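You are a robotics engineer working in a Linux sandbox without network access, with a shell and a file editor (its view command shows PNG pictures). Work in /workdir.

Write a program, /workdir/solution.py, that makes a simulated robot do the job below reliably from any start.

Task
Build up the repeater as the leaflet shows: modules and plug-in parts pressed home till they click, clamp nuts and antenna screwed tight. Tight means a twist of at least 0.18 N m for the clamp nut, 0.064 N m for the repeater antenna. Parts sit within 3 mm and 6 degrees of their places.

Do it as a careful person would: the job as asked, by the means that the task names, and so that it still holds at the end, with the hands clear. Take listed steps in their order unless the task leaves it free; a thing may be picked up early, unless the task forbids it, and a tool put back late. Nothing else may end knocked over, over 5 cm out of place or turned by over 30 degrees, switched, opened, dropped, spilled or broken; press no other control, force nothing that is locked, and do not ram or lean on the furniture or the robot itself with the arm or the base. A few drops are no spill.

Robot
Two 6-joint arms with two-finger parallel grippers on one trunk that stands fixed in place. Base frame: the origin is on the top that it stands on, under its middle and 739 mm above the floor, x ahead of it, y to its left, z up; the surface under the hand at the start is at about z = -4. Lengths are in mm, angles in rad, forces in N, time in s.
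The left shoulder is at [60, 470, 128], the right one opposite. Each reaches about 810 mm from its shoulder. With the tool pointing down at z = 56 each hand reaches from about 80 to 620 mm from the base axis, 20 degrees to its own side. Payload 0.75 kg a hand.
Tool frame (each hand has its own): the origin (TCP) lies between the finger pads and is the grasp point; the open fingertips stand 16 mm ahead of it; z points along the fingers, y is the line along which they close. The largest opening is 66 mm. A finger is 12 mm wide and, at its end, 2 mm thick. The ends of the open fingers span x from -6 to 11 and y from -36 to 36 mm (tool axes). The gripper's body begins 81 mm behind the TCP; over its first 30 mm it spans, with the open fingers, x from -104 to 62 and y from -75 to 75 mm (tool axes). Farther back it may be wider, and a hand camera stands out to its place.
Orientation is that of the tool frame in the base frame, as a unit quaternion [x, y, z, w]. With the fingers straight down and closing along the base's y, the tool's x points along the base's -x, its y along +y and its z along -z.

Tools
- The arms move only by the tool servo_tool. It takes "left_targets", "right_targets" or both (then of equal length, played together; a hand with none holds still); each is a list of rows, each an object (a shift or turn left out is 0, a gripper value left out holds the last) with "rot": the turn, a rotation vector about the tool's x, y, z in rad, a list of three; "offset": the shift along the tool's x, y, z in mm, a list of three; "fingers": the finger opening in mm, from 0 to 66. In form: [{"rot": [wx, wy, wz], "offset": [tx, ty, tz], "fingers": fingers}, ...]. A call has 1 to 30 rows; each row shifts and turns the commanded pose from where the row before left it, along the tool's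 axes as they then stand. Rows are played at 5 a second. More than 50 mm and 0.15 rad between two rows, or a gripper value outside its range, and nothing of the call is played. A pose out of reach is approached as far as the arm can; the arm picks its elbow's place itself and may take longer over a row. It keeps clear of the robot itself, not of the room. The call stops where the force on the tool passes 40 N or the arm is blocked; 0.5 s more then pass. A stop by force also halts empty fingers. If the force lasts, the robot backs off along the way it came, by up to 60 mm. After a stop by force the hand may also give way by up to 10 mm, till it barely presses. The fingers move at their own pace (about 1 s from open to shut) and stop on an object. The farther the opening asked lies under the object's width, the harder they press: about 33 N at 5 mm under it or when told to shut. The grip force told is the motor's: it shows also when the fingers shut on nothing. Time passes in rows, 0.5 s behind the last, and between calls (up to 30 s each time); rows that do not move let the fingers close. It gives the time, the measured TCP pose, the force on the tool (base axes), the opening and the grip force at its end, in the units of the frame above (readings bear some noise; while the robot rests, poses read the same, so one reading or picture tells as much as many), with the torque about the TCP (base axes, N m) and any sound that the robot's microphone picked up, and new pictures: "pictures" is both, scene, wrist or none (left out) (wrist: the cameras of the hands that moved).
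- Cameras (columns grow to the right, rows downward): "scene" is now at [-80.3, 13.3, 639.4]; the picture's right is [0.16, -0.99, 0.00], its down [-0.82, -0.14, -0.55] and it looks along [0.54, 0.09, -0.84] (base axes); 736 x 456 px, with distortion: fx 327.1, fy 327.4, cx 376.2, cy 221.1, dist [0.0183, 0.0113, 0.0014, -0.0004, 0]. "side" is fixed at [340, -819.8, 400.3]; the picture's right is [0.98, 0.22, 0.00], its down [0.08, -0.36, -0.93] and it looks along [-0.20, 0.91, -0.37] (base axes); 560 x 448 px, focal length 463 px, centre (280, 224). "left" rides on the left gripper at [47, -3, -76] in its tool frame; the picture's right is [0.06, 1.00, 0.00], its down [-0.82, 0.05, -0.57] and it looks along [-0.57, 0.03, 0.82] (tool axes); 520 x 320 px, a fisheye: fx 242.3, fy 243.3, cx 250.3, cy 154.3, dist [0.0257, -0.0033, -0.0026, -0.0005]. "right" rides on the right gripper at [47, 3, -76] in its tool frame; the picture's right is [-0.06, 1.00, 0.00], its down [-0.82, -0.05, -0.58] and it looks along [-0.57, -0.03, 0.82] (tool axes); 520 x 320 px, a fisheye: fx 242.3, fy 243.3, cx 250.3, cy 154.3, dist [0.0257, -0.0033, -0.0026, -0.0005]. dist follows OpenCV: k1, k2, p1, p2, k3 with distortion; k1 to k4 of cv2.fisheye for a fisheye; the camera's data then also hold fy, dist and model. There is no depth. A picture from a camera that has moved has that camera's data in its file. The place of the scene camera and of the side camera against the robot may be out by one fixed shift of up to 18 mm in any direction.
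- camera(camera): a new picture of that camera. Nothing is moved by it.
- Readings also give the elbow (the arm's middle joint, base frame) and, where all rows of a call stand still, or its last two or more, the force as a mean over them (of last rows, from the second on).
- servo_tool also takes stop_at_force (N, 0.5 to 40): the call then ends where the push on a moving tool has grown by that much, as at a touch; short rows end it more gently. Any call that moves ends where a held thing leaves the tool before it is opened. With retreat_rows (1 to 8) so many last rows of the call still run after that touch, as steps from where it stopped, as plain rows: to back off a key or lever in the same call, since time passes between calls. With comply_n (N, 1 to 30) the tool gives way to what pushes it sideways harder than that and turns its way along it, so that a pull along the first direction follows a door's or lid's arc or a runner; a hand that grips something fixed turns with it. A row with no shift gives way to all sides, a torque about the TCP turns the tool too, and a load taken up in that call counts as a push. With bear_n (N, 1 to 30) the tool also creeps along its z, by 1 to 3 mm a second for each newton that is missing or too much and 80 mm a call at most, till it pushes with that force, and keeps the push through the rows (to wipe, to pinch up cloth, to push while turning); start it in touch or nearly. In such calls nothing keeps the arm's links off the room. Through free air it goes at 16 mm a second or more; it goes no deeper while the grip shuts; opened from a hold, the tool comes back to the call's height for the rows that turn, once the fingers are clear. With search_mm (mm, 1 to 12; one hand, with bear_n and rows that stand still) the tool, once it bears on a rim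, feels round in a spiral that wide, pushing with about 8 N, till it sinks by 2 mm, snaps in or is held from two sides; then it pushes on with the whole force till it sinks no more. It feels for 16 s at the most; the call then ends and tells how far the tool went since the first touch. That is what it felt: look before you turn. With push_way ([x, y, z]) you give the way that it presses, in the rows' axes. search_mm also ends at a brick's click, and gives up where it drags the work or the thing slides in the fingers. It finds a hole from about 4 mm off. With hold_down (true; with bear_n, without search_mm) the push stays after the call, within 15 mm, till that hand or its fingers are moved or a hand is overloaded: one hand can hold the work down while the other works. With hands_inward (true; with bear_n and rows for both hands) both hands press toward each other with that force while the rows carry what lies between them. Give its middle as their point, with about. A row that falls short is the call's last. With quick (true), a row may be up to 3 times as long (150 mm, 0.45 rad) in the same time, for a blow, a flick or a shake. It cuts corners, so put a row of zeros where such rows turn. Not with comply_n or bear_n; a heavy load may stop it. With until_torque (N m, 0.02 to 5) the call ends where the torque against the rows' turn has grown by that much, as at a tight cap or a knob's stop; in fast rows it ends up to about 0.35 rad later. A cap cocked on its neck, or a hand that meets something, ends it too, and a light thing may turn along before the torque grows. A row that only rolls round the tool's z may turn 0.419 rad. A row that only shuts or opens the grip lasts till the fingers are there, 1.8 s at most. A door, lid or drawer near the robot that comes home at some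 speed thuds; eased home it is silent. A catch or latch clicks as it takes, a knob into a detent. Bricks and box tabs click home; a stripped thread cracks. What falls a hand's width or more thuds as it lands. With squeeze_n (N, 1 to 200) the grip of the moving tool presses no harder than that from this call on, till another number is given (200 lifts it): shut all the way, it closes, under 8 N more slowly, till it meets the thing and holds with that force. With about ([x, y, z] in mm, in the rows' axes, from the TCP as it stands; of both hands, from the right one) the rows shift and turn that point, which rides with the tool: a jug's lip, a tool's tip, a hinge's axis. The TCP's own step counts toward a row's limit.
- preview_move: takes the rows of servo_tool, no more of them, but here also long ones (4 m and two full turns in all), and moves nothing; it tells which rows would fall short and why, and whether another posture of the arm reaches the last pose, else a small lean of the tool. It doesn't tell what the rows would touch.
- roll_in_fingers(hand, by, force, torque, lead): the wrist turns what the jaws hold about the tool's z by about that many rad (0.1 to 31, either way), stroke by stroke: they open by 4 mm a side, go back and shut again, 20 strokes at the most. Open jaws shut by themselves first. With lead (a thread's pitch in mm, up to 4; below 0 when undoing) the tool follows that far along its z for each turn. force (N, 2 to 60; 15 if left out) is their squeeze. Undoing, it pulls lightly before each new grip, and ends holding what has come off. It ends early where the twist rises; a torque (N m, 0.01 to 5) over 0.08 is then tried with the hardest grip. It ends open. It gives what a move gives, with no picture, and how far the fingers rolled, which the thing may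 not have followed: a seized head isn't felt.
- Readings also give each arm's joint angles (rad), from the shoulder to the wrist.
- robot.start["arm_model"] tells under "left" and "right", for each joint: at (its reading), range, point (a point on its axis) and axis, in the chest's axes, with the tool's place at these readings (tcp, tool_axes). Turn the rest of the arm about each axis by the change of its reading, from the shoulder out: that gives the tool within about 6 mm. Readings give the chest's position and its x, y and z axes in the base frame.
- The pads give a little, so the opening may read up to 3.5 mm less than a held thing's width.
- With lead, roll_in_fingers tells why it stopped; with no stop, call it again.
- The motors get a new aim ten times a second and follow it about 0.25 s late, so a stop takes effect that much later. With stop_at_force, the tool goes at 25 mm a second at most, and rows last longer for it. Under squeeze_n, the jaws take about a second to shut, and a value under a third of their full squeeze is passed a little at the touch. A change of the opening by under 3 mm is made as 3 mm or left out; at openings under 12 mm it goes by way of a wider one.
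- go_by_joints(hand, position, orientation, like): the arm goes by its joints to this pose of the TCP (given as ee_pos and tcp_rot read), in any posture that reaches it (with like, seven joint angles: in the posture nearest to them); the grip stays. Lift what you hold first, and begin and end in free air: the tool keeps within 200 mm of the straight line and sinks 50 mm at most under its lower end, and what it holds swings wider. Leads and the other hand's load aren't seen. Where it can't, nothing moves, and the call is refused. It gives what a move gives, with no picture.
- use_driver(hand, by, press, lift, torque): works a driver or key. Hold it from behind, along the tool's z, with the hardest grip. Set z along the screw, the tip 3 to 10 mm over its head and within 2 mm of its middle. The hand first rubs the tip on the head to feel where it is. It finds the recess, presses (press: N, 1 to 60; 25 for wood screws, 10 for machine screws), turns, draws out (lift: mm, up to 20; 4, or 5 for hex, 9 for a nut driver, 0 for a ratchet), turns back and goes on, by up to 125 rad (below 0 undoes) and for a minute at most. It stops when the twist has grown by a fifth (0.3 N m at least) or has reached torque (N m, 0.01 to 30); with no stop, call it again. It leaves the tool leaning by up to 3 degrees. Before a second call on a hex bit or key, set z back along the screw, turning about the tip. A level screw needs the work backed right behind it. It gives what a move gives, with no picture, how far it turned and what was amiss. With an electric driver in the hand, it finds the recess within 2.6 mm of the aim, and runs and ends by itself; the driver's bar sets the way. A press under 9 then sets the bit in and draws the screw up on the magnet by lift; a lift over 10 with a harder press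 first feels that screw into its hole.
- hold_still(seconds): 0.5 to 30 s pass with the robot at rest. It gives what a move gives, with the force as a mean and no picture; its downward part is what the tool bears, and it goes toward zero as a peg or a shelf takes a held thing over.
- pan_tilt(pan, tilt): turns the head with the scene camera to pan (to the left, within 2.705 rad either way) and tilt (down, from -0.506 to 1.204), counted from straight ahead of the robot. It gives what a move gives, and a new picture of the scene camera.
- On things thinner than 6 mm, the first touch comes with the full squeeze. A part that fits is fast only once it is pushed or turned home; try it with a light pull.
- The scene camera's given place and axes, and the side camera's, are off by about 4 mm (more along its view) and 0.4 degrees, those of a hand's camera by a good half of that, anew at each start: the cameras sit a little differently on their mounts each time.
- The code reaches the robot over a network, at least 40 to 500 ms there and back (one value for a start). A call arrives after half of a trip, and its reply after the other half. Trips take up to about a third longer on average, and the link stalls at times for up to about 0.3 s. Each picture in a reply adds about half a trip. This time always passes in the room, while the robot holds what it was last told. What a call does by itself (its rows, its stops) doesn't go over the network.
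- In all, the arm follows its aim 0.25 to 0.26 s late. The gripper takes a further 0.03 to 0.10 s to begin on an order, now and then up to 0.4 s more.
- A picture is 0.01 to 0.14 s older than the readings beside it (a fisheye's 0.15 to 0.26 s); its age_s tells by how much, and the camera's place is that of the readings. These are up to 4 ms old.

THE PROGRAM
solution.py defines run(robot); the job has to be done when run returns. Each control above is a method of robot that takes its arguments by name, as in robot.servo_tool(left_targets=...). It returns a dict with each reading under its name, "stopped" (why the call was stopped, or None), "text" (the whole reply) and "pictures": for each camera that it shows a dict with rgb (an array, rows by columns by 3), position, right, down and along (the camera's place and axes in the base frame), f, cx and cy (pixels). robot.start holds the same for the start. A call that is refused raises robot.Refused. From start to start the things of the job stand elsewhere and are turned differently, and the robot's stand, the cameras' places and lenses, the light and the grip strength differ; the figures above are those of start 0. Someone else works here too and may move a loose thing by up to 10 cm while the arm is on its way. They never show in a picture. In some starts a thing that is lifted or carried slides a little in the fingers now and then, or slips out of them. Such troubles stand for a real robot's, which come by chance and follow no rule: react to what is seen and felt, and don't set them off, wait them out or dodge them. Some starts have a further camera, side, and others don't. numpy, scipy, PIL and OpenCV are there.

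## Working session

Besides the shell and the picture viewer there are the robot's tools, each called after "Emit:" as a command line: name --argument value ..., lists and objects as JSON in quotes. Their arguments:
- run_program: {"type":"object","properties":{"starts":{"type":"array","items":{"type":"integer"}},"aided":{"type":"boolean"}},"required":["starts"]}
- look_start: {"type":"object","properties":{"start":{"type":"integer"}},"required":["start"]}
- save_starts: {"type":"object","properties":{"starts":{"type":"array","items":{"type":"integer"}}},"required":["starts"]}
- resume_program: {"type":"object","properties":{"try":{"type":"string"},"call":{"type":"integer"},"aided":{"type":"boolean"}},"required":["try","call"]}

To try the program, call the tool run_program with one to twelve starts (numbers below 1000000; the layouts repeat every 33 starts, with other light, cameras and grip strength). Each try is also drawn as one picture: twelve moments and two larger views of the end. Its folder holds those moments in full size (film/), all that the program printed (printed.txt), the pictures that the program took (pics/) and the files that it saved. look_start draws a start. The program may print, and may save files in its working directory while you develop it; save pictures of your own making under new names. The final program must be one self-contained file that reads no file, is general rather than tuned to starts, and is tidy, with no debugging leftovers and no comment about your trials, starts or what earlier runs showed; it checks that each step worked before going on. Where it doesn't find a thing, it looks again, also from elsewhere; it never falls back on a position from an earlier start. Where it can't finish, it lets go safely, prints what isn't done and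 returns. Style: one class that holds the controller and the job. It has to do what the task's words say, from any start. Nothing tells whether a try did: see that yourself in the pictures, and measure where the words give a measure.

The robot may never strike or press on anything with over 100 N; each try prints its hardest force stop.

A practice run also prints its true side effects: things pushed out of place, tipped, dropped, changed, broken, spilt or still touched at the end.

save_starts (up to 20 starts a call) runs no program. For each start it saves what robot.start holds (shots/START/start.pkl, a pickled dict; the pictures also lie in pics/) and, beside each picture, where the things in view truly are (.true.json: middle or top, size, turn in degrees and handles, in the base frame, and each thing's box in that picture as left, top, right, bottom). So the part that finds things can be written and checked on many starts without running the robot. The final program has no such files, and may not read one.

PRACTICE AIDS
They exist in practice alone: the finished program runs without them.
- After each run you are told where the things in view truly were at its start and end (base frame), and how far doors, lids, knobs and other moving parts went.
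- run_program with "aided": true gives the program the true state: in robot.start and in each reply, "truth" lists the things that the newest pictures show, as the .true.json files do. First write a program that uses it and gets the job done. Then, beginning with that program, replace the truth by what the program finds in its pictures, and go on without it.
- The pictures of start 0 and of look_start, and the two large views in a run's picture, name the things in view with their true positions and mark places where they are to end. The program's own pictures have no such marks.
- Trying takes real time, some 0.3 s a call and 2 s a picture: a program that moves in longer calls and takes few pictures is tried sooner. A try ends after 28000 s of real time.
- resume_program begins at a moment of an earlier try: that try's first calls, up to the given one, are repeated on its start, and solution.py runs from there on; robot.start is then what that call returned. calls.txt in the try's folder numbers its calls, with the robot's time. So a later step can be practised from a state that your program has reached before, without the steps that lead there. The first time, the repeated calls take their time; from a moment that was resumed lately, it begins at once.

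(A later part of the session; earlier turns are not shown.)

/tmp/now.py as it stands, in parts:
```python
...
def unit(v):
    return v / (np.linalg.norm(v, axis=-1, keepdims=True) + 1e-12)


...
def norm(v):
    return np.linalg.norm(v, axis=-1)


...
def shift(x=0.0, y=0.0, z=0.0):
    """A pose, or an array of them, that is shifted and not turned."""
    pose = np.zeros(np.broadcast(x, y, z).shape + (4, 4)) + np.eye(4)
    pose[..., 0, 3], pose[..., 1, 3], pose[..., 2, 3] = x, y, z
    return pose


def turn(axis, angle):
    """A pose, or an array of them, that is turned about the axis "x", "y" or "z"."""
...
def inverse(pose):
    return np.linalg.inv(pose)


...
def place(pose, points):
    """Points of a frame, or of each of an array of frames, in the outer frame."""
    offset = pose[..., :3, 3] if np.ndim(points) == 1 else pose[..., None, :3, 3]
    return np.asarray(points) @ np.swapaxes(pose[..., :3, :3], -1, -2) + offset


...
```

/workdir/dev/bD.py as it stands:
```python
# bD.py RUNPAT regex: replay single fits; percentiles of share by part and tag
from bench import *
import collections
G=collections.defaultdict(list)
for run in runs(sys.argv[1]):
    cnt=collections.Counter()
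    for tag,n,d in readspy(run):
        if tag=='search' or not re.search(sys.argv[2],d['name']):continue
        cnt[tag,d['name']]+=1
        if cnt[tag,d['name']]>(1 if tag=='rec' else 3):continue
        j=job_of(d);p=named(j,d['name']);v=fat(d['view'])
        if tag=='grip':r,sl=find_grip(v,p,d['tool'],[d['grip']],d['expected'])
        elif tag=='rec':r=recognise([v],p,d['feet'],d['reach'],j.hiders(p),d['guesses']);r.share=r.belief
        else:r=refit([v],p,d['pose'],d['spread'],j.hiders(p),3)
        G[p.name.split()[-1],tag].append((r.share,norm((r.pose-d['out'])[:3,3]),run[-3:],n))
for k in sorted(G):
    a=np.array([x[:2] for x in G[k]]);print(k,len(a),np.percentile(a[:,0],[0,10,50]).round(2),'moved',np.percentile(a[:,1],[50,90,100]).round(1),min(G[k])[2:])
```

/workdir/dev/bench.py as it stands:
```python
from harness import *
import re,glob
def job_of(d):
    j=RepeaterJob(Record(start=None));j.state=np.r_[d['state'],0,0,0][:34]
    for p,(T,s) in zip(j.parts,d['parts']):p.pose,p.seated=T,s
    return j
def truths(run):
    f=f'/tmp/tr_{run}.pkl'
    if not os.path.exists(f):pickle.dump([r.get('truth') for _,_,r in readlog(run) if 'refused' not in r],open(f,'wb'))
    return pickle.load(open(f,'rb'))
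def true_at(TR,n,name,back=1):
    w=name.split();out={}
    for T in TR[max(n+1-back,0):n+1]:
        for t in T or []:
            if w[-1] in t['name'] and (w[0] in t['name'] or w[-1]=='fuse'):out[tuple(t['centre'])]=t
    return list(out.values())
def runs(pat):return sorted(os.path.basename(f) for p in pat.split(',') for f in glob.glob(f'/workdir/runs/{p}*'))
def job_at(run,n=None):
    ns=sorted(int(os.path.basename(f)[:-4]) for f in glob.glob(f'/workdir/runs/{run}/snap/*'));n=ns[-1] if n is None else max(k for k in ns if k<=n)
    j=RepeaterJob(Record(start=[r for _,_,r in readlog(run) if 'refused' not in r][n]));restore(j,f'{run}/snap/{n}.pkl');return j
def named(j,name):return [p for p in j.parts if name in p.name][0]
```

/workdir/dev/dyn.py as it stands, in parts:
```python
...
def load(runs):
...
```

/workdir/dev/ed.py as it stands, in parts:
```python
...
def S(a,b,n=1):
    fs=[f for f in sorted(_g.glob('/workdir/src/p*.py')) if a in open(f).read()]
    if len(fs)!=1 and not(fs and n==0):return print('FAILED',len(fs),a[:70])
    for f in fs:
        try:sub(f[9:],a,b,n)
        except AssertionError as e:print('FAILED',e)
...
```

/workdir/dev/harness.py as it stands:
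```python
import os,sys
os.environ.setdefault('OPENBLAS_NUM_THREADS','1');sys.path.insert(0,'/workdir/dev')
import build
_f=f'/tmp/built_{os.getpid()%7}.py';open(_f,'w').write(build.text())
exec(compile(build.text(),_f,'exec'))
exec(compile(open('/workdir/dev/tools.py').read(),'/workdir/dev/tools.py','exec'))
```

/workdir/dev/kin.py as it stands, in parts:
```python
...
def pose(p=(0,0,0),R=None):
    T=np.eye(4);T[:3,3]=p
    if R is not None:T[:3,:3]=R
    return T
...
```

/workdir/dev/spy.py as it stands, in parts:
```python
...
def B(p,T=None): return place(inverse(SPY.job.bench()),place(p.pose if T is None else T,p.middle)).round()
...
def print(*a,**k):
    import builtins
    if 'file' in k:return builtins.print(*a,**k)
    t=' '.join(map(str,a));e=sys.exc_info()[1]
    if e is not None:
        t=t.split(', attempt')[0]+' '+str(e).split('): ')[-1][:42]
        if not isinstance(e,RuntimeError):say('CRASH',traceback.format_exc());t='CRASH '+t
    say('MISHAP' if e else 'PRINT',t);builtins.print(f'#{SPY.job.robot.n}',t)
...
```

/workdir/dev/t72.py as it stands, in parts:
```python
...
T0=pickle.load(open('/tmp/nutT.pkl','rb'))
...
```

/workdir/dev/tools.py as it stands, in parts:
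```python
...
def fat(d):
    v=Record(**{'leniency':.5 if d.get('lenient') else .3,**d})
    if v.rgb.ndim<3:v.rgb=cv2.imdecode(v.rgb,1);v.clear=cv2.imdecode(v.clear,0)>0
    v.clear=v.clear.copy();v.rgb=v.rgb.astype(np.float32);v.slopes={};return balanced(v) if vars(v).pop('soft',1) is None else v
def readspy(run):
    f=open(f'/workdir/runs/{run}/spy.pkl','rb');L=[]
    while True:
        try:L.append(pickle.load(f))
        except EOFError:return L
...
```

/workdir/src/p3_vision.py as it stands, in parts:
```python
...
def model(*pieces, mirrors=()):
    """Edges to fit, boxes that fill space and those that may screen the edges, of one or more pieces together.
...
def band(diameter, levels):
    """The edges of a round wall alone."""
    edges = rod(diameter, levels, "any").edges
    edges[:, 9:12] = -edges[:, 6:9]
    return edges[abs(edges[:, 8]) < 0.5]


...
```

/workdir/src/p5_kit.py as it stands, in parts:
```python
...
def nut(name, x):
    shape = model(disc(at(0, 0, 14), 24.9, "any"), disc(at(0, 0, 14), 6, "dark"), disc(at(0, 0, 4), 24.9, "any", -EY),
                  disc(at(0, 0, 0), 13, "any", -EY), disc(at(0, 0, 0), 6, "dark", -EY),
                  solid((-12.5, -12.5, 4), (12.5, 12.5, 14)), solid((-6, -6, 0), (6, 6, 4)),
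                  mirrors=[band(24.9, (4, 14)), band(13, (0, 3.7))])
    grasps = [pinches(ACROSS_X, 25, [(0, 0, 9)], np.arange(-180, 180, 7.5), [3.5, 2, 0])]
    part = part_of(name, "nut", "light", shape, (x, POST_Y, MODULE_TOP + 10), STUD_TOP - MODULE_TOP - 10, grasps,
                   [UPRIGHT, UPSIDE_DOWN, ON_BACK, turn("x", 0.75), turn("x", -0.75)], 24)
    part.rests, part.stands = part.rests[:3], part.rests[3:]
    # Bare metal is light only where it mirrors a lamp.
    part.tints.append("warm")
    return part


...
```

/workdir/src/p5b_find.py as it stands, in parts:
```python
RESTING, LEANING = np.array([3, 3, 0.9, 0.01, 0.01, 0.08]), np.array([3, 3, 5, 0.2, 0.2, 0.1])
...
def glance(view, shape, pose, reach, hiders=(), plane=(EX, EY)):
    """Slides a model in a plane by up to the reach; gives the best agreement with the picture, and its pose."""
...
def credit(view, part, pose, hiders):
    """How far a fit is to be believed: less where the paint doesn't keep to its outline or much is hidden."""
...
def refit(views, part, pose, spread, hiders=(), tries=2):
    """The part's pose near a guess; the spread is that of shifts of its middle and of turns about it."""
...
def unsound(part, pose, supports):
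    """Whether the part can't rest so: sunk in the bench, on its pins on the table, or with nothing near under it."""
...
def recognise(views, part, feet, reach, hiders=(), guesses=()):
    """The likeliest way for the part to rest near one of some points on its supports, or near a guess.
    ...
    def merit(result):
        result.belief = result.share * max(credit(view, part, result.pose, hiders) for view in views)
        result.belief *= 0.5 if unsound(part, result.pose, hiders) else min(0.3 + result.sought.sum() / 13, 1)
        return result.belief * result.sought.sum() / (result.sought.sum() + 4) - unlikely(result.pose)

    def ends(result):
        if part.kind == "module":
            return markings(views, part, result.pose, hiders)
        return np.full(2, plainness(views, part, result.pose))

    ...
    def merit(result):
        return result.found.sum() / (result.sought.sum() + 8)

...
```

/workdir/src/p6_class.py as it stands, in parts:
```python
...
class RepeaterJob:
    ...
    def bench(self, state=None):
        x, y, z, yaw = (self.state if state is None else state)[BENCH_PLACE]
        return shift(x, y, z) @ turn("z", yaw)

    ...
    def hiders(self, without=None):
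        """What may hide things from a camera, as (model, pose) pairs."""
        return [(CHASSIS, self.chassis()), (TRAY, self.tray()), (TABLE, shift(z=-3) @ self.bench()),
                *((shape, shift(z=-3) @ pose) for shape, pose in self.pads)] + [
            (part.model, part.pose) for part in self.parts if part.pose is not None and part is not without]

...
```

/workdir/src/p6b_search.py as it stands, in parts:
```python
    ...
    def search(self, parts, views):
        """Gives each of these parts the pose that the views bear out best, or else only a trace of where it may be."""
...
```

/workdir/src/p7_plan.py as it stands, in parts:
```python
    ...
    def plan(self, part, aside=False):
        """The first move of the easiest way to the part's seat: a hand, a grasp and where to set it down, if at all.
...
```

View /workdir/v/a.png

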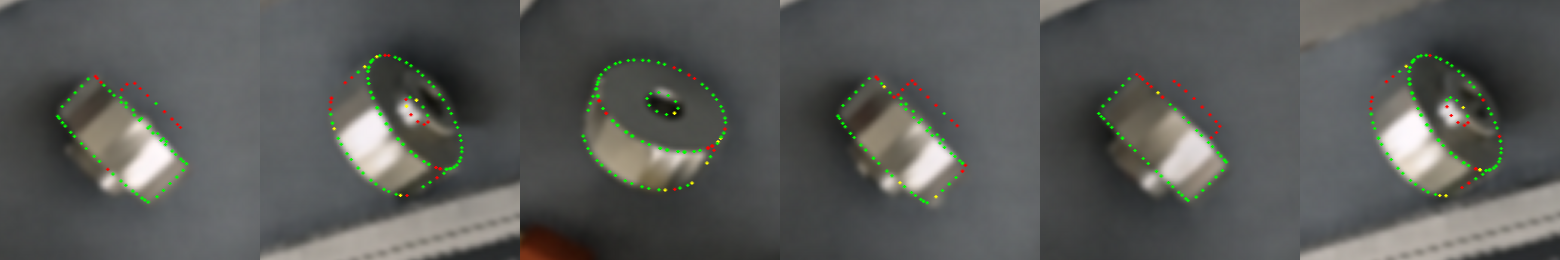

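```bash
cd /workdir/dev && cat > e1.py <<'EOF'
from ed import *
S('''        pivot = shift(z=min(part.middle[2], 30))
''','''        body = part.model.boxes[0][:, 2].mean()
        pivot = shift(z=body if tipped(best.pose) else min(part.middle[2], body))
''')
S('''    if abs(sight.pose[2, 2]) < 0.85:
''','''    if tipped(sight.pose):
''')
S('''def heading(vector):''','''def tipped(pose):
    return abs(pose[2, 2]) < 0.85


def heading(vector):''')
S('Record(edges=np.vstack(edges), screens=[])','Record(edges=np.vstack(edges), screens=[], mirrors=())')
EOF
python e1.py; cat >> t72.py <<'EOF'
looks=[]
for n,d in D:
    j=job_of(d);p=named(j,d['name']);v=fat(d['view']);looks=(looks+[v])[-d['looks']:]
    print(n,[round(refit(looks,p,T,RESTING,j.hiders(p),1).share,2) for T in(T0,T0@shift(z=18)@turn('x',np.pi))],unit(place(inverse(T0),v.pose[:3,3])-p.middle)[2].round(2))
EOF
python t72.py; cat ../src/p4_things.py | head -40
```

```text
257 0.76 False [0.76] [42.] [ 1.4  -2.75 -0.02] -0.9998542887809089 0.0
259 0.71 False [0.76 0.67] [42. 64.] [ 1.29 -3.02  0.16] -0.9999718422666358 0.0
261 0.74 True [0.89 0.7  0.7 ] [37. 85. 67.] [-0.64  1.2   0.8 ] 0.9999390377313775 0.800000011920929
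392 0.7 False [0.7] [42.] [ 1.08 -2.28 -0.17] -0.9999885774677917 0.0
480 0.85 False [0.85] [36.] [ 0.67  0.32 -1.67] 0.9999335746671515 0.0
482 0.68 False [0.65 0.69] [36. 64.] [ 2.16 -4.11 -0.67] -0.9994107967515837 0.0
257 [np.float64(0.91), np.float64(0.76)] 0.06
259 [np.float64(0.77), np.float64(0.72)] -0.47
261 [np.float64(0.74), np.float64(0.61)] 0.61
392 [np.float64(0.81), np.float64(0.69)] 0.09
480 [np.float64(0.84), np.float64(0.68)] 0.0
482 [np.float64(0.74), np.float64(0.68)] -0.49

# ---------------------------------------------------------------- the bench and the kit
# The bench's frame and the chassis's lie on the table under the chassis: x to the right, y to the rear.

def at(x, y, z):
    return np.array([x, y, z], float)


BAYS = {"red": -78, "blue": -26, "green": 26, "yellow": 78}
BAY_FLOOR, CHASSIS_TOP, MODULE_TOP, STUD_TOP = 12.0, 40.0, 72.0, 88.3
POST_X, POST_Y, BAR_REST = 116.0, 46.0, 12.0
SOCKET = at(117.8, -50.1, 50.5)
TRAY_AT = at(300, 10, 18)


def chassis_model():
    pieces = [solid((-136, y - 7, 0), (136, y + 7, CHASSIS_TOP - 0.6)) for y in (-68.5, 67.5)]
    ribs = np.r_[-136, np.add.outer(list(BAYS.values()), (-16.8, 16.8)).ravel(), 136]
    pieces += [solid((a, -75, 0), (b, 75, CHASSIS_TOP - 0.6)) for a, b in ribs.reshape(-1, 2)]
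    for paint, x in BAYS.items():
        pieces += [oblong(at(x, -0.9, CHASSIS_TOP - 0.5), 33.7, 122.1, "dark"), oblong(at(x, 0, 13), 8.5, 60.5, "light"),
                   oblong(at(x, -75.6, 32.5), 32.4, 9.1, paint, up=EZ)]
    for x in (-POST_X, POST_X):
        pieces += [disc(at(x, POST_Y, MODULE_TOP + 0.3), 14.1, "light"),
                   solid((x - 6, POST_Y - 6, 0), (x + 6, POST_Y + 6, MODULE_TOP)),
                   solid((x - 2.3, POST_Y - 2.3, 0), (x + 2.3, POST_Y + 2.3, STUD_TOP))]
    return model(*pieces, disc(SOCKET, 18.2, "light"), solid(SOCKET - (8, 8, 12), SOCKET + (8, 8, 0)),
                 solid(SOCKET - (2.5, 2.5, 0), SOCKET + (2.5, 2.5, 9)), solid((-136, -75, 0), (136, 75, BAY_FLOOR - 0.5)))


def tray_model():
    pieces = [oblong(TRAY_AT, 240, 209.8, "light"), solid(TRAY_AT - (120, 105, 18), TRAY_AT + (120, 105, 0))]
    pieces += [disc(TRAY_AT + (x + dx, -80.1, 0), 6.7, "dark") for x in (-90, -30, 30) for dx in (-17, 17)]
    pieces += [oblong(TRAY_AT + (x, -27, 0), 14.1, 7, "dark") for x in (-90, -30, 30, 90)]
    return model(*pieces, *(oblong(TRAY_AT + (x, 26, 0), 22.2, 5, "dark") for x in (-90, -30)))


def fingers_model(width):
    """The edges of the fingers that their own camera sees against what lies behind."""
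    edges = []
```

```bash
cd /workdir/dev && cat > t73.py <<'EOF'
from bench import *
T0=pickle.load(open('/tmp/nutT.pkl','rb'))
D=[(n,d) for tag,n,d in readspy('032_start307') if tag=='rec' and n in(257,392)]
for n,d in D:
    j=job_of(d);p=named(j,d['name']);v=fat(d['view']);H=j.hiders(p)
    r=recognise([v],p,d['feet'],d['reach'],H,d['guesses'])
    for T in(T0,r.pose,r.pose@shift(z=18)@turn('x',np.pi)):
      for tr in(0,1):
        q=refit([v],p,T,RESTING,H,tr);print(n,tr,round(q.share,2),q.sought,credit(v,p,q.pose,H),unsound(p,q.pose,H),place(inverse(j.bench())@q.pose,p.middle),q.pose[2,:3])
EOF
python t73.py
```

```text
257 0 0.9 [35.72] 0.999999999994088 False [128.07 123.69  13.16] [-0.   -1.   -0.01]
257 1 0.91 [35.72] 0.999999999994088 False [128.06 123.69  13.19] [-0.   -1.   -0.01]
257 0 0.76 [42.03] 0.9999999999950288 False [131.65 125.26  13.19] [ 0. -1.  0.]
257 1 0.76 [42.03] 0.9999999999950288 False [131.65 125.26  13.19] [ 0. -1.  0.]
257 0 0.91 [35.68] 0.999999999994088 False [128.13 123.7   13.18] [ 0.  1. -0.]
257 1 0.91 [35.68] 0.999999999994088 False [128.13 123.7   13.18] [ 0.  1. -0.]
392 0 0.81 [35.57] 0.999999999994088 False [127.69 123.37  12.96] [-0.   -1.   -0.01]
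392 1 0.81 [35.57] 0.999999999994088 False [127.68 123.36  13.  ] [-0.   -1.   -0.01]
392 0 0.7 [41.77] 0.9999999999950288 False [131.29 124.9   12.8 ] [ 0.   -1.    0.01]
392 1 0.7 [41.77] 0.9999999999950288 False [131.29 124.9   12.8 ] [ 0.   -1.    0.01]
392 0 0.82 [35.49] 0.999999999994088 False [127.71 123.37  12.87] [ 0.  1. -0.]
392 1 0.82 [35.49] 0.999999999994088 False [127.71 123.37  12.87] [ 0.  1. -0.]
```

```bash
cd /workdir/dev && cat > t73.py <<'EOF'
import bench,harness
from bench import *
r0=harness.refit
def spy(views,p,pose,spread,H=(),tries=2):
    q=r0(views,p,pose,spread,H,tries);print('  ',tries,np.ndim(spread)==1 and spread[2],round(q.share,2),q.sought.round(),place(inverse(j.bench())@q.pose,p.middle),(inverse(j.bench())@q.pose)[:3,2]);return q
harness.refit=spy
D=[(n,d) for tag,n,d in readspy('032_start307') if tag=='rec' and n in(257,)]
for n,d in D:
    j=job_of(d);p=named(j,d['name']);v=fat(d['view']);H=j.hiders(p)
    r=recognise([v],p,d['feet'],d['reach'],H,d['guesses'])
EOF
python t73.py
```

```text
   0 0.9 0.62 [42.] [131.91 124.52  12.5 ] [-0.92 -0.39  0.  ]
   0 0.9 0.37 [69.] [126.75 124.73  13.81] [0.68 0.06 0.73]
   0 0.9 0.54 [42.] [126.6  126.77  12.14] [ 0.38 -0.93  0.01]
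   0 0.9 0.76 [42.] [131.66 125.24  12.9 ] [-0.91 -0.41  0.  ]
   0 0.9 0.31 [67.] [127.52 126.98  13.41] [-0.3  -0.61  0.73]
   2 0.9 0.45 [68.] [126.88 122.69  13.37] [0.56 0.39 0.73]
   2 0.9 0.76 [42.] [131.65 125.26  13.19] [-0.92 -0.4   0.  ]
   3 5.0 0.44 [66.] [124.63 121.94  12.39] [0.69 0.38 0.62]
   3 5.0 0.76 [42.] [131.26 125.14  14.07] [-0.92 -0.4   0.05]
   3 5.0 0.44 [84.] [127.71 123.55  14.31] [-0.82 -0.36 -0.44]
   3 5.0 0.63 [35.] [129.52 124.36  14.78] [-0.89 -0.4   0.22]
   3 5.0 0.75 [44.] [131.28 125.19  14.55] [-0.92 -0.4   0.05]
   3 5.0 0.74 [43.] [131.38 125.2   14.16] [-0.92 -0.4   0.04]
   1 0.9 0.91 [36.] [128.13 123.7   13.18] [ 0.92  0.4  -0.  ]
```

```bash
cd /workdir/dev && cat > e1.py <<'EOF'
from ed import *
S('''        return max(pose[2, :3] @ rest[2, :3] for rest in part.rests)
''','''        return max(((pose @ part.twins)[:, 2, :3] @ rest[2, :3]).max() for rest in part.rests)
''')
EOF
python e1.py; python t72.py; python bD.py 030,031,032 nut > /tmp/after.txt; cat /tmp/before.txt /tmp/after.txt; cat t69.py bA.py
```

```text
257 0.91 False [0.91] [36.] [-0.1   0.79  0.26] 0.9999643003118557 0.0
259 0.78 False [0.9  0.71] [36. 84.] [-0.12  0.5   0.06] 0.9998873418363498 0.0
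261 0.74 True [0.89 0.71 0.68] [36. 85. 67.] [-0.65  1.28  0.55] 0.9999212050536205 0.800000011920929
392 0.82 False [0.82] [35.] [-0.41  1.29 -0.03] 0.9999877416535126 0.0
480 0.85 False [0.85] [36.] [ 0.67  0.32 -1.67] 0.9999335746671515 0.0
482 0.76 False [0.84 0.71] [36. 84.] [ 1.39 -0.41 -1.38] 0.999979747233554 0.0
257 [np.float64(0.91), np.float64(0.76)] 0.06
259 [np.float64(0.77), np.float64(0.72)] -0.47
261 [np.float64(0.74), np.float64(0.61)] 0.61
392 [np.float64(0.81), np.float64(0.69)] 0.09
480 [np.float64(0.84), np.float64(0.68)] 0.0
482 [np.float64(0.74), np.float64(0.68)] -0.49
('nut', 'approach') 70 [0.38 0.59 0.92] moved [0.  0.1 1.3] ('311', 293)
('nut', 'check_seat') 102 [0.68 0.78 0.87] moved [0.1 0.1 0.2] ('283', 361)
('nut', 'grip') 153 [0.43 0.63 0.8 ] moved [0.  0.1 1.8] ('271', 204)
('nut', 'rec') 52 [0.35 0.81 0.93] moved [ 0.   0.4 17.4] ('307', 387)
('nut', 'approach') 70 [0.38 0.66 0.92] moved [0.  0.1 2.4] ('311', 293)
('nut', 'check_seat') 102 [0.68 0.78 0.87] moved [0.1 0.1 0.2] ('283', 361)
('nut', 'grip') 153 [0.43 0.63 0.8 ] moved [0.  0.1 1.1] ('271', 204)
('nut', 'rec') 52 [0.24 0.81 0.93] moved [ 0.1  0.6 17.8] ('284', 205)
# t69.py RUN a b: replay inspects
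from bench import *
run=sys.argv[1];a,b=map(int,sys.argv[2:4]);V=[]
for tag,n,d in readspy(run):
    if tag=='rec' and a<=n<=b:
        j=job_of(d);p=named(j,d['name']);V.append(fat(d['view']));r=recognise(V[-d['looks']:],p,d['feet'],d['reach'],j.hiders(p),d['guesses'])
        print(n,p.name,round(r.belief,2),r.sure,place(inverse(j.bench())@r.pose,p.middle).round(),r.pose[2,:3].round(1))
# bA.py RUNPAT [regex]: re-run inspect's recognise
from bench import *
S={};t0=time.time()
for run in runs(sys.argv[1]):
    TR=truths(run)
    for tag,n,d in readspy(run):
        if tag=='rec' and not('022_start223' in run and n>900) and re.search((sys.argv+[''])[2],d['name']):
            j=job_of(d);p=[p for p in j.parts if p.name==d['name']][0];v=fat(d['view'])
            r=recognise([v],p,d['feet'],d['reach'],j.hiders(p),d['guesses']);c=place(r.pose,p.middle)
            e=min([norm(c-t['centre']) for t in true_at(TR,n,p.name)]+[99 if p.kind not in('nut','antenna') else 0])
            col=credit(v,p,r.pose,j.hiders(p))
            if e>25 or r.belief<.7:print(f'{run[9:]}#{n} {p.name} {r.belief:.2f} err {e:.0f} col {col:.2f}',r.pose[2,:3].round(1))
            if e<=25:S.setdefault(p.kind+p.paint*(p.kind=='link'),[]).append(r.belief)
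for k,s in S.items():print(k,len(s),np.percentile(s,[0,10,50]),end='; ')
print(time.time()-t0)
```

```bash
cd /workdir/dev && cat > e1.py <<'EOF'
from ed import *
S('''    if flips:
        body =''','''    told = not flips
    if flips:
        body =''')
S('''ends(result).sum())
''','''ends(result).sum())
        collared = part.kind == "nut" and tipped(best.pose) and merit(best) > min(map(merit, results)) + 0.08
        told = collared or ends(best).min() > 0.45
''')
S('(not flips or ends(best).min() > 0.45) and (plain','told and (plain')
EOF
python e1.py; python t72.py | head -6; python t69.py 030_start288 292 293; python t69.py 030_start284 205 215; cat > t74.py <<'EOF'
from bench import *
run='032_start307'
for tag,n,d in readspy(run):
    if tag=='search' and len(d['name'])==1 and n in(235,254,391,413,445):
        j=job_of(d);j.pads=job_at(run,n).pads;p=named(j,d['name'][0]);p.ruled_out=[];t=time.time()
        j.search([p],[fat(v) for v in d['views']]);print(n,None if p.pose is None else place(inverse(j.bench())@p.pose,p.middle),time.time()-t)
j=job_at(run,382);p=named(j,'right clamp');p.pose=pickle.load(open('/tmp/nutT.pkl','rb'));m=j.plan(p);print(m and (m.hand,m.cost,m.stop is None,(p.pose@m.grasp)[:3,2]))
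EOF
python t74.py
```

```text
257 0.91 True [0.91] [36.] [-0.1   0.79  0.26] 0.9999643003118557 0.0
259 0.78 False [0.9  0.71] [36. 84.] [-0.12  0.5   0.06] 0.9998873418363498 0.0
261 0.74 True [0.89 0.71 0.68] [36. 85. 67.] [-0.65  1.28  0.55] 0.9999212050536205 0.800000011920929
392 0.82 True [0.82] [35.] [-0.41  1.29 -0.03] 0.9999877416535126 0.0
480 0.85 True [0.85] [36.] [ 0.67  0.32 -1.67] 0.9999335746671515 0.0
482 0.76 False [0.84 0.71] [36. 84.] [ 1.39 -0.41 -1.38] 0.999979747233554 0.0
292 right clamp nut 0.52 False [431. -63.  14.] [ 0.  -0.7  0.7]
293 right clamp nut 0.75 True [431. -64.  12.] [0.  0.7 0.7]
205 left clamp nut 0.24 False [333. -28.  32.] [ 0.  -0.7  0.7]
208 left clamp nut 0.95 False [292. -60.  25.] [ 0. -0.  1.]
209 left clamp nut 0.95 True [292. -61.  26.] [ 0. -0.  1.]
235 [ -38.14 -177.79   13.5 ] 2.1740622520446777
254 [ 193.98 -208.65   12.68] 1.087111234664917
391 [ -39.35 -181.93   13.3 ] 1.8088107109069824
413 [ -57.58 -184.95   22.92] 3.142022132873535
445 [124.02 122.31  13.56] 11.627813816070557
('right', np.float64(1.130500692058516), True, array([ 0.01,  0.55, -0.83]))
```

```bash
cd /workdir/dev && cat > t75.py <<'EOF'
import harness
from bench import *
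run='032_start307';S=readspy(run);pads=job_at(run,300).pads;T0=pickle.load(open('/tmp/nutT.pkl','rb'))
c0=harness.recognise;R=[]
def rec(*a,**k):
    r=c0(*a,**k);R.append(r);return r
harness.recognise=rec
F=[];G=[]
for tag,n,d in S:
    if tag=='rec' and 'nut' in d['name'] and n>230 and d['looks']==1:
        j=job_of(d);j.pads=pads;p=named(j,d['name']);r=c0([fat(d['view'])],p,d['feet'],d['reach'],j.hiders(p),d['guesses']);c=place(inverse(j.bench())@r.pose,p.middle)
        (G if norm(c[:2]-(128,124))<8 else F).append((round(float(r.belief),2),n,c.round().astype(int).tolist()))
print(G);print(sorted(F)[::-1][:8])
for tag,n,d in S:
    if tag=='search' and len(d['name'])==1 and n in(235,254,391,413,445,476,512):
        j=job_of(d);j.pads=pads;p=named(j,d['name'][0]);p.ruled_out=[];R.clear()
        j.search([p],[fat(v) for v in d['views']]);B=lambda r:place(inverse(j.bench())@r.pose,p.middle)
        print(n,' '.join(f'{r.belief:.2f}'[1:]+'T'*bool(norm(B(r)[:2]-(128,124))<12)+'*'*(r.pose is p.pose)+(str(B(r).round().astype(int).tolist()) if r.belief>.75 else '') for r in R))
EOF
python t75.py; sed -i 's/edges = rod(diameter, levels, "any").edges/edges = rod(diameter, levels, "light").edges/' ../src/p3_vision.py; python t75.py
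```

```text
[(0.91, 257, [128, 124, 13]), (0.82, 392, [128, 123, 13]), (0.85, 480, [129, 124, 11])]
[(0.93, 286, [404, -171, 7]), (0.8, 488, [-116, 46, 91]), (0.71, 396, [-43, -189, 30]), (0.7, 623, [429, -33, 12]), (0.6, 459, [114, 45, 94]), (0.59, 457, [0, 26, 52]), (0.57, 615, [442, 34, 13]), (0.56, 531, [-52, 24, 62])]
235 .40 .53 .79*[-38, -178, 13] .00 .51T .68T .23 .25
254 .70*
391 .27 .53 .71 .81*[-39, -182, 13]
413 .57* .54 .74T .71T .42 .74 .59 .60 .51 .37 .57 .38
445 .21 .36 .60T* .54T .38 .62 .58 .61 .39 .00 .46 .53 .37 .60 .39 .25 .44 .18 .50 .48 .42 .45 .49 .66 .37 .55 .49 .50 .31 .45 .43 .47 .48 .43 .29 .22 .38 .33 .27 .40 .64 .64 .22 .27
[(0.3, 257, [128, 125, 7]), (0.77, 392, [128, 124, 14]), (0.84, 480, [129, 125, 11])]
[(0.93, 286, [404, -171, 7]), (0.8, 488, [-116, 46, 91]), (0.53, 459, [115, 45, 85]), (0.52, 563, [117, 45, 92]), (0.49, 584, [207, -217, 24]), (0.48, 237, [193, -215, 14]), (0.44, 587, [396, 88, 26]), (0.43, 455, [-1, -42, 87])]
235 .20 .55* .38 .00 .49T .67T .18 .22 .34 .38 .36 .34 .59 .00 .22 .39 .25 .00 .40 .00
254 .50 .49 .31 .45 .43 .38 .64T* .52T .42 .50 .41 .26 .42 .39 .70 .28 .21 .40 .40 .31 .32 .43 .43 .33 .00 .67 .44 .44 .37 .55 .34 .27 .40 .30 .42 .18 .47 .45 .43 .44 .21 .46
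391 .33 .46 .54 .36 .55T .60T .40 .30 .49 .00 .00 .41 .68* .45 .58 .38 .44 .36 .22 .00 .26 .29 .33 .40 .33 .28 .38 .00 .28 .32 .00 .00 .39 .39 .35 .40 .31 .33 .21 .18 .33 .15 .32 .27 .19 .00 .15 .00
413 .50 .58* .74T .72T .41 .51 .70 .42
445 .20 .35 .69T* .49T .38 .60 .45 .41 .30 .00 .44 .47 .35 .54 .34 .21 .36 .16 .40 .43 .35 .30 .48 .48 .33 .48 .46 .52 .31 .35 .44 .34 .39 .37 .29 .19 .33 .27 .35 .31 .44 .60 .23 .25
```

```bash
cd /workdir/dev && cat >> t73.py <<'EOF'
    T0=pickle.load(open('/tmp/nutT.pkl','rb'))
    for T in(T0,T0@shift(z=18)@turn('x',np.pi)):
        c=place(T,p.middle)
        print([round(glance(v,p.model,shift(*c)@turn('z',a)@shift(*-c)@T,14,H)[0],2) for a in(-.15,0,.15)],round(r0([v],p,T,RESTING,H,0).share,2))
    for k,rest in enumerate(p.rests+p.stands):
        print(k,[round(glance(v,p.model,shift(*d['feet'][0])@turn('z',a)@rest,14,H)[0],2).item() for a in np.arange(0,3.14,.3)])
EOF
python t73.py
```

```text
   0 0.9 0.29 [59.] [127.59 124.96   6.74] [-0.  0. -1.]
   0 0.9 0.38 [42.] [128.29 127.07   6.88] [ 0. -0.  1.]
   0 0.9 0.3 [67.] [122.71 125.43  13.37] [0.66 0.18 0.73]
   0 0.9 0.36 [67.] [123.78 124.98  13.1 ] [0.58 0.36 0.73]
   0 0.9 0.32 [67.] [124.83 123.96  13.44] [0.49 0.47 0.73]
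   2 0.9 0.36 [68.] [124.27 124.66  13.16] [0.56 0.39 0.73]
   2 0.9 0.38 [42.] [128.91 127.35   6.99] [-0.  0.  1.]
   3 5.0 0.39 [65.] [123.26 120.76  11.81] [0.74 0.44 0.51]
   3 5.0 0.42 [40.] [129.73 127.69   5.48] [-0.28 -0.16  0.95]
   3 5.0 0.32 [63.] [129.9  125.58   5.36] [-0.02 -0.64  0.77]
   3 5.0 0.43 [41.] [127.32 124.77   8.75] [0.24 0.38 0.89]
   3 5.0 0.35 [67.] [130.19 125.    11.68] [-0.6  -0.25  0.76]
   3 5.0 0.4 [39.] [124.6  125.3    6.69] [0.48 0.23 0.85]
   1 0.9 0.3 [59.] [127.8  125.45   6.94] [-0.  0. -1.]
[np.float64(0.37), np.float64(0.5), np.float64(0.41)] 0.86
[np.float64(0.27), np.float64(0.35), np.float64(0.28)] 0.65
0 [0.33, 0.33, 0.33, 0.35, 0.33, 0.32, 0.34, 0.33, 0.33, 0.34, 0.33]
1 [0.36, 0.36, 0.38, 0.37, 0.36, 0.35, 0.35, 0.35, 0.37, 0.36, 0.36]
2 [0.24, 0.3, 0.29, 0.21, 0.19, 0.2, 0.24, 0.21, 0.18, 0.18, 0.23]
3 [0.27, 0.3, 0.29, 0.29, 0.29, 0.29, 0.25, 0.26, 0.29, 0.29, 0.25]
4 [0.28, 0.29, 0.3, 0.28, 0.24, 0.23, 0.23, 0.22, 0.23, 0.24, 0.27]
```

```bash
cd /workdir/dev && sed -i 's/\[UPRIGHT, UPSIDE_DOWN, ON_BACK, turn("x", 0.75), turn("x", -0.75)\]/[UPRIGHT, UPSIDE_DOWN, ON_BACK, ON_FRONT, turn("x", 0.75), turn("x", -0.75)]/' ../src/p5_kit.py && python t75.py; python t72.py | head -6; python t69.py 030_start288 292 293; python bD.py 030,031,032 nut; cat bC.py | head -20; ls t6*.py why.py
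```

```text
[(0.86, 257, [128, 124, 13]), (0.78, 392, [128, 123, 13]), (0.84, 480, [129, 124, 11])]
[(0.93, 286, [404, -171, 7]), (0.8, 488, [-116, 46, 91]), (0.57, 459, [113, 45, 94]), (0.56, 623, [446, -25, 29]), (0.52, 563, [117, 45, 92]), (0.49, 584, [207, -217, 24]), (0.44, 587, [396, 88, 26]), (0.43, 455, [-1, -42, 87])]
235 .20 .55* .38 .00 .67T .69T .23 .22 .40 .38 .36 .34 .59 .00 .16 .40 .25 .00 .40 .00
254 .50 .50 .34 .45 .40 .38 .65T* .52T .43 .50 .41 .32 .42 .45 .70 .28 .21 .40 .40 .31 .34 .43 .43 .33 .00 .67 .44 .49 .37 .55 .34 .27 .39 .30 .42 .31 .47 .51 .43 .44 .21 .46
391 .33 .46 .54 .36 .70T* .61T .40 .30 .49 .00 .00 .41 .68 .43 .58 .38 .54 .36 .22 .00 .31 .29 .36 .40 .33 .28 .38 .00 .24 .35 .00 .00 .39 .39 .35 .40 .31 .33 .28 .28 .33 .15 .32 .27 .19 .00
413 .50 .53 .76T*[128, 125, 12] .79T[128, 124, 12] .41 .50 .70 .42 .41 .37 .51 .45 .06 .30 .53 .47 .25 .00 .30 .30
445 .20 .35 .69T* .49T .38 .60 .45 .41 .30 .00 .44 .47 .35 .54 .34 .21 .37 .20 .40 .43 .35 .30 .48 .49 .31 .48 .46 .52 .31 .35 .44 .34 .39 .42 .29 .19 .36 .27 .35 .31 .44 .60 .23 .25
257 0.86 True [0.86] [36.] [-0.08  0.73  0.26] 0.9999383804940837 0.0
259 0.75 True [0.86 0.69] [36. 84.] [ 0.3   0.41 -0.22] 0.999915083685338 0.0
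261 0.72 True [0.86 0.68 0.68] [36. 84. 67.] [-0.69  1.32  0.46] 0.9999136447434663 0.800000011920929
392 0.78 True [0.78] [35.] [-0.4   1.25 -0.28] 0.9998926597762734 0.0
480 0.84 True [0.84] [36.] [ 0.65  0.29 -1.4 ] 0.9999192853090302 0.0
482 0.75 True [0.85 0.69] [36. 85.] [ 1.29 -0.32 -1.17] 0.9999728652639998 0.0
292 right clamp nut 0.43 False [424. -63.  13.] [-0.  -0.7  0.7]
293 right clamp nut 0.68 True [431. -64.  12.] [0.  0.7 0.7]
('nut', 'approach') 70 [0.38 0.62 0.92] moved [0.  0.1 2.4] ('311', 293)
('nut', 'check_seat') 102 [0.68 0.78 0.87] moved [0.1 0.1 0.2] ('283', 361)
('nut', 'grip') 153 [0.43 0.63 0.8 ] moved [0.  0.1 1.1] ('271', 204)
('nut', 'rec') 52 [0.15 0.81 0.93] moved [ 0.1  0.5 22.3] ('284', 205)
# bC.py RUN:name[:k] ... : crops of survey views round the true place, with the tried fits
from bench import *
import harness
c0=recognise;tried={}
def rec(views,part,*a):
    r=c0(views,part,*a);r.view=views[0];tried.setdefault(part.name,[]).append(r);return r
harness.recognise=rec;ims=[];size=240
for a in sys.argv[1:]:
    run,name,*k=a.split(':');TR=truths(run);tag,n,d=[e for e in readspy(run) if e[0]=='search' and len(e[2]['name'])>1][int(k[0]) if k else 0];j=job_of(d);tried.clear();V=[fat(v) for v in d['views']]
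    j.search([p for p in j.parts if not p.seated],V);p=named(j,name);c=np.array(true_at(TR,n,p.name,99)[-1]['centre'])
    print(run,name,'true',place(inverse(j.bench()),c).round(),[(round(r.belief,2),round(r.share,2),round(norm(place(r.pose,p.middle)-c))) for r in tried.get(p.name,[])])
    vs=[v for v in V if place(inverse(v.pose),c)[2]>0 and lookup(np.ones(v.clear.shape,bool),pixels_of(v,c[None]))[0]]
    for v in sorted(vs,key=lambda v:norm(v.pose[:3,3]-c))[:5]:
        h=60*v.focal[0]/norm(v.pose[:3,3]-c);sc=size/2/h;px=pixels_of(v,c[None])[0];M=np.array([[sc,0,size/2-sc*px[0]],[0,sc,size/2-sc*px[1]]])
        im=cv2.warpAffine(v.rgb*(.6+.4*v.clear[...,None]),M,(size,size),flags=cv2.INTER_CUBIC);im=(255*(np.clip(im[...,::-1],0,255)/255)**.65).astype(np.uint8).copy()
        for o,P,col in [(o,o.pose,(255,255,0)) for o in j.parts if o.pose is not None]+[(p,r.pose,(0,255,0)) for r in tried.get(p.name,[]) if r.view is v]:
            l=outline(sight_of(v,o.model,P))
            for q in l.pixels@M[:,:2].T+M[:,2]:cv2.circle(im,(int(q[0]*4),int(q[1]*4)),3,col,-1,cv2.LINE_AA,2)
        ims.append(im)
    ims+=[np.zeros((size,size,3),np.uint8)]*(-len(ims)%5)
t6.py
t60.py
t61.py
t62.py
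t63.py
t64.py
t65.py
t66.py
t67.py
t68.py
t69.py
why.py
```

```bash
cd /workdir && for r in 306 310; do awk '/BEGIN front fuse/{f=1} /DONE front fuse/{f=0} f' runs/032_start$r/dbg.txt | grep -E "PLAN|miss|push|press|MISHAP|snap" | sed 's/  */ /g; s/\[ /[/g' | cut -c1-120; done; python - <<'EOF'
import glob,re,collections
C=collections.defaultdict(list)
for f in sorted(glob.glob('/workdir/runs/03[012]*/dbg.txt')):
    plan=None;last=None;held=False
    for l in open(f):
        m=re.search(r'PLAN (.*) (left|right) w(\d+) \S+ \S+ \S+>(\S+) seat',l)
        if m:plan=m.groups();n=0;res=None
        if plan and ' push ' in l:
            n+=1;F=[float(x) for x in re.findall(r'\[(.*?)\]',l)[1].split()];last=F[2]
            if res=='snap':C[plan[0].split()[-1]].append(f'{abs(float(plan[3])):.0f}:{last:.0f}');plan=None
        if plan and 'snap' in l:res='snap'
        if plan and n and ('fingers' in l or 'MISHAP' in l):C[plan[0].split()[-1]+' NO'].append(f'{plan[0][0]}{plan[2]}/{abs(float(plan[3])):.0f}:{last:.0f}');plan=None
for k in sorted(C):print(k,len(C[k]),' '.join(C[k][:45]))
EOF
```

```text
#479 1225 PLAN front fuse right w26 c8.2 g0.6 8>8 [240. -260. 5.]
#491 1254 PLAN front fuse left w26 c2.6 g0.6 -52>38 seat
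#504 1293 miss [-0.6 3.3 7.4 -0.8 -0.2 0.1] [-3.6 3.6 9.3] out aim [0. 0.] lag [-0.4 3.6 4.7]
#509 1301 miss [1.1 0.1 5.9 -0. -0.1 -0.3] [-2.2 -2.2 14.4] IN aim [0. 0.] lag [0.6 1.6 5. ]
#510 1303 push left 13 [-0. -0. 6.] [-2.5 2.9 6.8]
#511 1304 push left 18 [-0. -0. 5.9] [-3.6 0.5 11.4]
#512 1306 push left 23 [-0. 0.1 5.6] [-4.2 5. 14.9]
#513 1307 push left 28 [0.2 0. 3.3] [-4.9 3. 23.9]
#514 1308 MISHAP front fuse the force on the tool passed its limit at 
#528 1344 PLAN front fuse left w26 c3.2 g1.9 -45>45 seat
#541 1381 miss [0. 0.4 4.2 0.5 0. -0.2] [-2.6 1.7 10.9] IN aim [0. 0.] lag [-0.3 0.1 2.4]
#542 1383 push left 13 [-0.4 0. 4. ] [1.4 -5.8 10.6]
#543 1385 push left 18 [-0.1 -0.1 2.2] [1.4 -3. 14.8]
#544 1386 push left 20 [-0.4 -0.4 1. ] [-5.6 8. 25. ]
#545 1388 push left 25 [-0.5 -0.4 0.9] [-4.5 7.7 31. ]
#546 1389 miss [0.1 0.4 1.6 1. -0.4 -0.1] [1.2 -3.3 4.6] IN aim [0. 0.] lag [-0.2 0.2 0.1]
#552 1403 press left 6 [0.1 0.9 2.5] [-6.4 7.5 0.6]
#553 1405 press left 8 [1.6 -0.3 2.2] [1. -0.9 8.7]
#554 1406 press left 13 [2.3 -0.7 2. ] [0.1 -0.3 14.8]
#555 1408 servo_tool: None | heard: snap
#555 1408 press left 18 [1.5 -0. -0.8] [0.9 -1. 22.7]
#507 1240 PLAN front fuse right w28 c9.4 g1.8 -15>-15 [180. -260. 5.]
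#518 1267 PLAN front fuse left w26 c2.6 g0.6 -52>38 seat
#530 1303 miss [0.7 0.1 5.4 0.4 0. -0.1] [-2.3 -0.7 14.4] IN aim [0. 0.] lag [0.8 -0. 3.3]
#531 1304 push left 13 [-0.2 0.1 5.4] [-0.8 -0.3 13.5]
#532 1306 push left 18 [-0.1 0.2 5.1] [-3. -0.4 20.5]
#533 1307 push left 23 [-0.1 0.5 3.6] [-4.3 4.2 26. ]
#534 1308 MISHAP front fuse the force on the tool passed its limit at 
#548 1343 PLAN front fuse left w26 c3.1 g1.2 -53>38 seat
#563 1385 miss [0.9 0.2 6.3 0.6 -0.5 0.2] [-2.9 0.2 15.9] IN aim [0. 0.] lag [0.8 0.1 3.9]
#564 1386 push left 13 [-0.4 0.4 5.7] [-0.6 0.8 10.7]
#565 1388 push left 18 [-0.4 0.5 5.5] [-4.4 2.7 24.8]
#566 1389 push left 23 [-0.7 0.6 3.5] [-7.5 6.9 33. ]
#567 1390 miss [0.4 -0.2 3.7 1. -0.7 0.2] [-1.4 1.9 6.6] IN aim [0. 0.] lag [-0.1 -0. 0.1]
#573 1403 press left 6 [1.2 -0.2 3.6] [0.9 -0.6 8.7]
#574 1404 press left 8 [1.9 -0.9 3.4] [3.9 -3.9 14.4]
#575 1406 press left 13 [2.7 -1.2 3.3] [1.2 -2.3 18. ]
#576 1407 servo_tool: None | heard: snap
#576 1407 press left 18 [2. -0.3 -0.6] [0.9 1.2 21.2]
crystal 95 52:23 52:19 52:21 38:21 38:24 45:16 52:21 38:23 52:22 45:24 38:29 45:24 45:14 52:29 38:22 45:21 45:21 60:22 45:25 45:23 45:28 52:13 45:22 52:22 45:24 52:27 45:15 52:18 45:23 52:23 45:15 52:27 45:20 52:13 45:22 45:18 45:29 52:22 45:23 45:30 52:30 52:22 52:27 52:21 52:15
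crystal NO 5 t20/60:32 t20/60:20 p20/52:30 p20/52:31 p20/45:38
fuse 33 52:22 45:15 52:24 52:14 52:33 38:22 52:33 45:27 52:26 52:27 45:26 52:30 52:17 52:30 45:25 52:33 52:22 38:24 52:14 38:20 52:19 52:22 38:20 52:19 45:24 52:26 45:23 52:26 45:23 52:26 52:26 45:30 45:19
fuse NO 20 f26/38:35 f26/45:22 f26/52:35 f26/38:34 r26/52:38 r26/52:34 f26/52:31 f26/45:16 f26/52:36 f26/38:27 f26/45:36 f26/38:31 f26/38:24 f26/45:31 f26/45:37 f26/52:33 r26/52:35 f26/38:26 f26/38:33 r26/52:30
key 25 30:22 30:19 45:26 30:16 0:11 30:19 38:13 30:14 15:12 45:16 30:18 15:17 22:27 30:28 30:18 0:19 30:17 30:26 0:14 7:16 15:28 7:15 0:31 15:23 30:28
knob 18 22:21 15:13 22:18 45:18 15:18 38:16 22:20 7:12 15:16 0:20 22:11 7:10 0:24 15:14 7:15 7:22 15:22 22:21
knob NO 8 s20/45:29 s20/0:11 s20/0:16 s20/0:14 s20/22:24 s20/0:11 s20/15:16 s20/52:36
link 74 52:22 60:14 52:19 68:12 60:23 60:23 60:24 45:16 67:15 68:20 60:22 52:27 52:21 52:26 45:18 68:24 52:18 45:27 67:23 60:26 52:20 60:16 60:14 45:20 60:17 60:28 60:24 68:17 60:17 60:17 67:18 60:14 60:25 52:14 52:14 52:22 68:21 52:29 52:15 68:26 60:26 52:28 60:13 60:20 52:17
link NO 1 o44/52:18
```

```bash
cd /workdir && ls && wc -l src/*.py && cat dev/x1.py && tail -5 /tmp/mem.txt
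```

```text
dev
pics
runs
shots
solution.py
src
src_bak_ctx10
src_bak_ctx11
src_bak_ctx12
src_bak_ctx7
src_bak_ctx8
src_bak_ctx9
start0
v
    15 src/p0_head.py
    88 src/p1_geometry.py
   126 src/p2_arm.py
   377 src/p3_vision.py
    60 src/p4_things.py
   174 src/p5_kit.py
   256 src/p5b_find.py
   348 src/p6_class.py
   159 src/p6b_search.py
   123 src/p7_plan.py
   329 src/p8_handle.py
   103 src/p9_job.py
  2158 total
RESUME=None
Mem:            3984         635        2571          13        1064        3349
Mem:            3984         629        2468          13        1172        3354
Mem:            3984         623        2454          13        1192        3361
Mem:            3984         637        2362          13        1270        3346
Mem:            3984         413        2623          13        1233        3571
```

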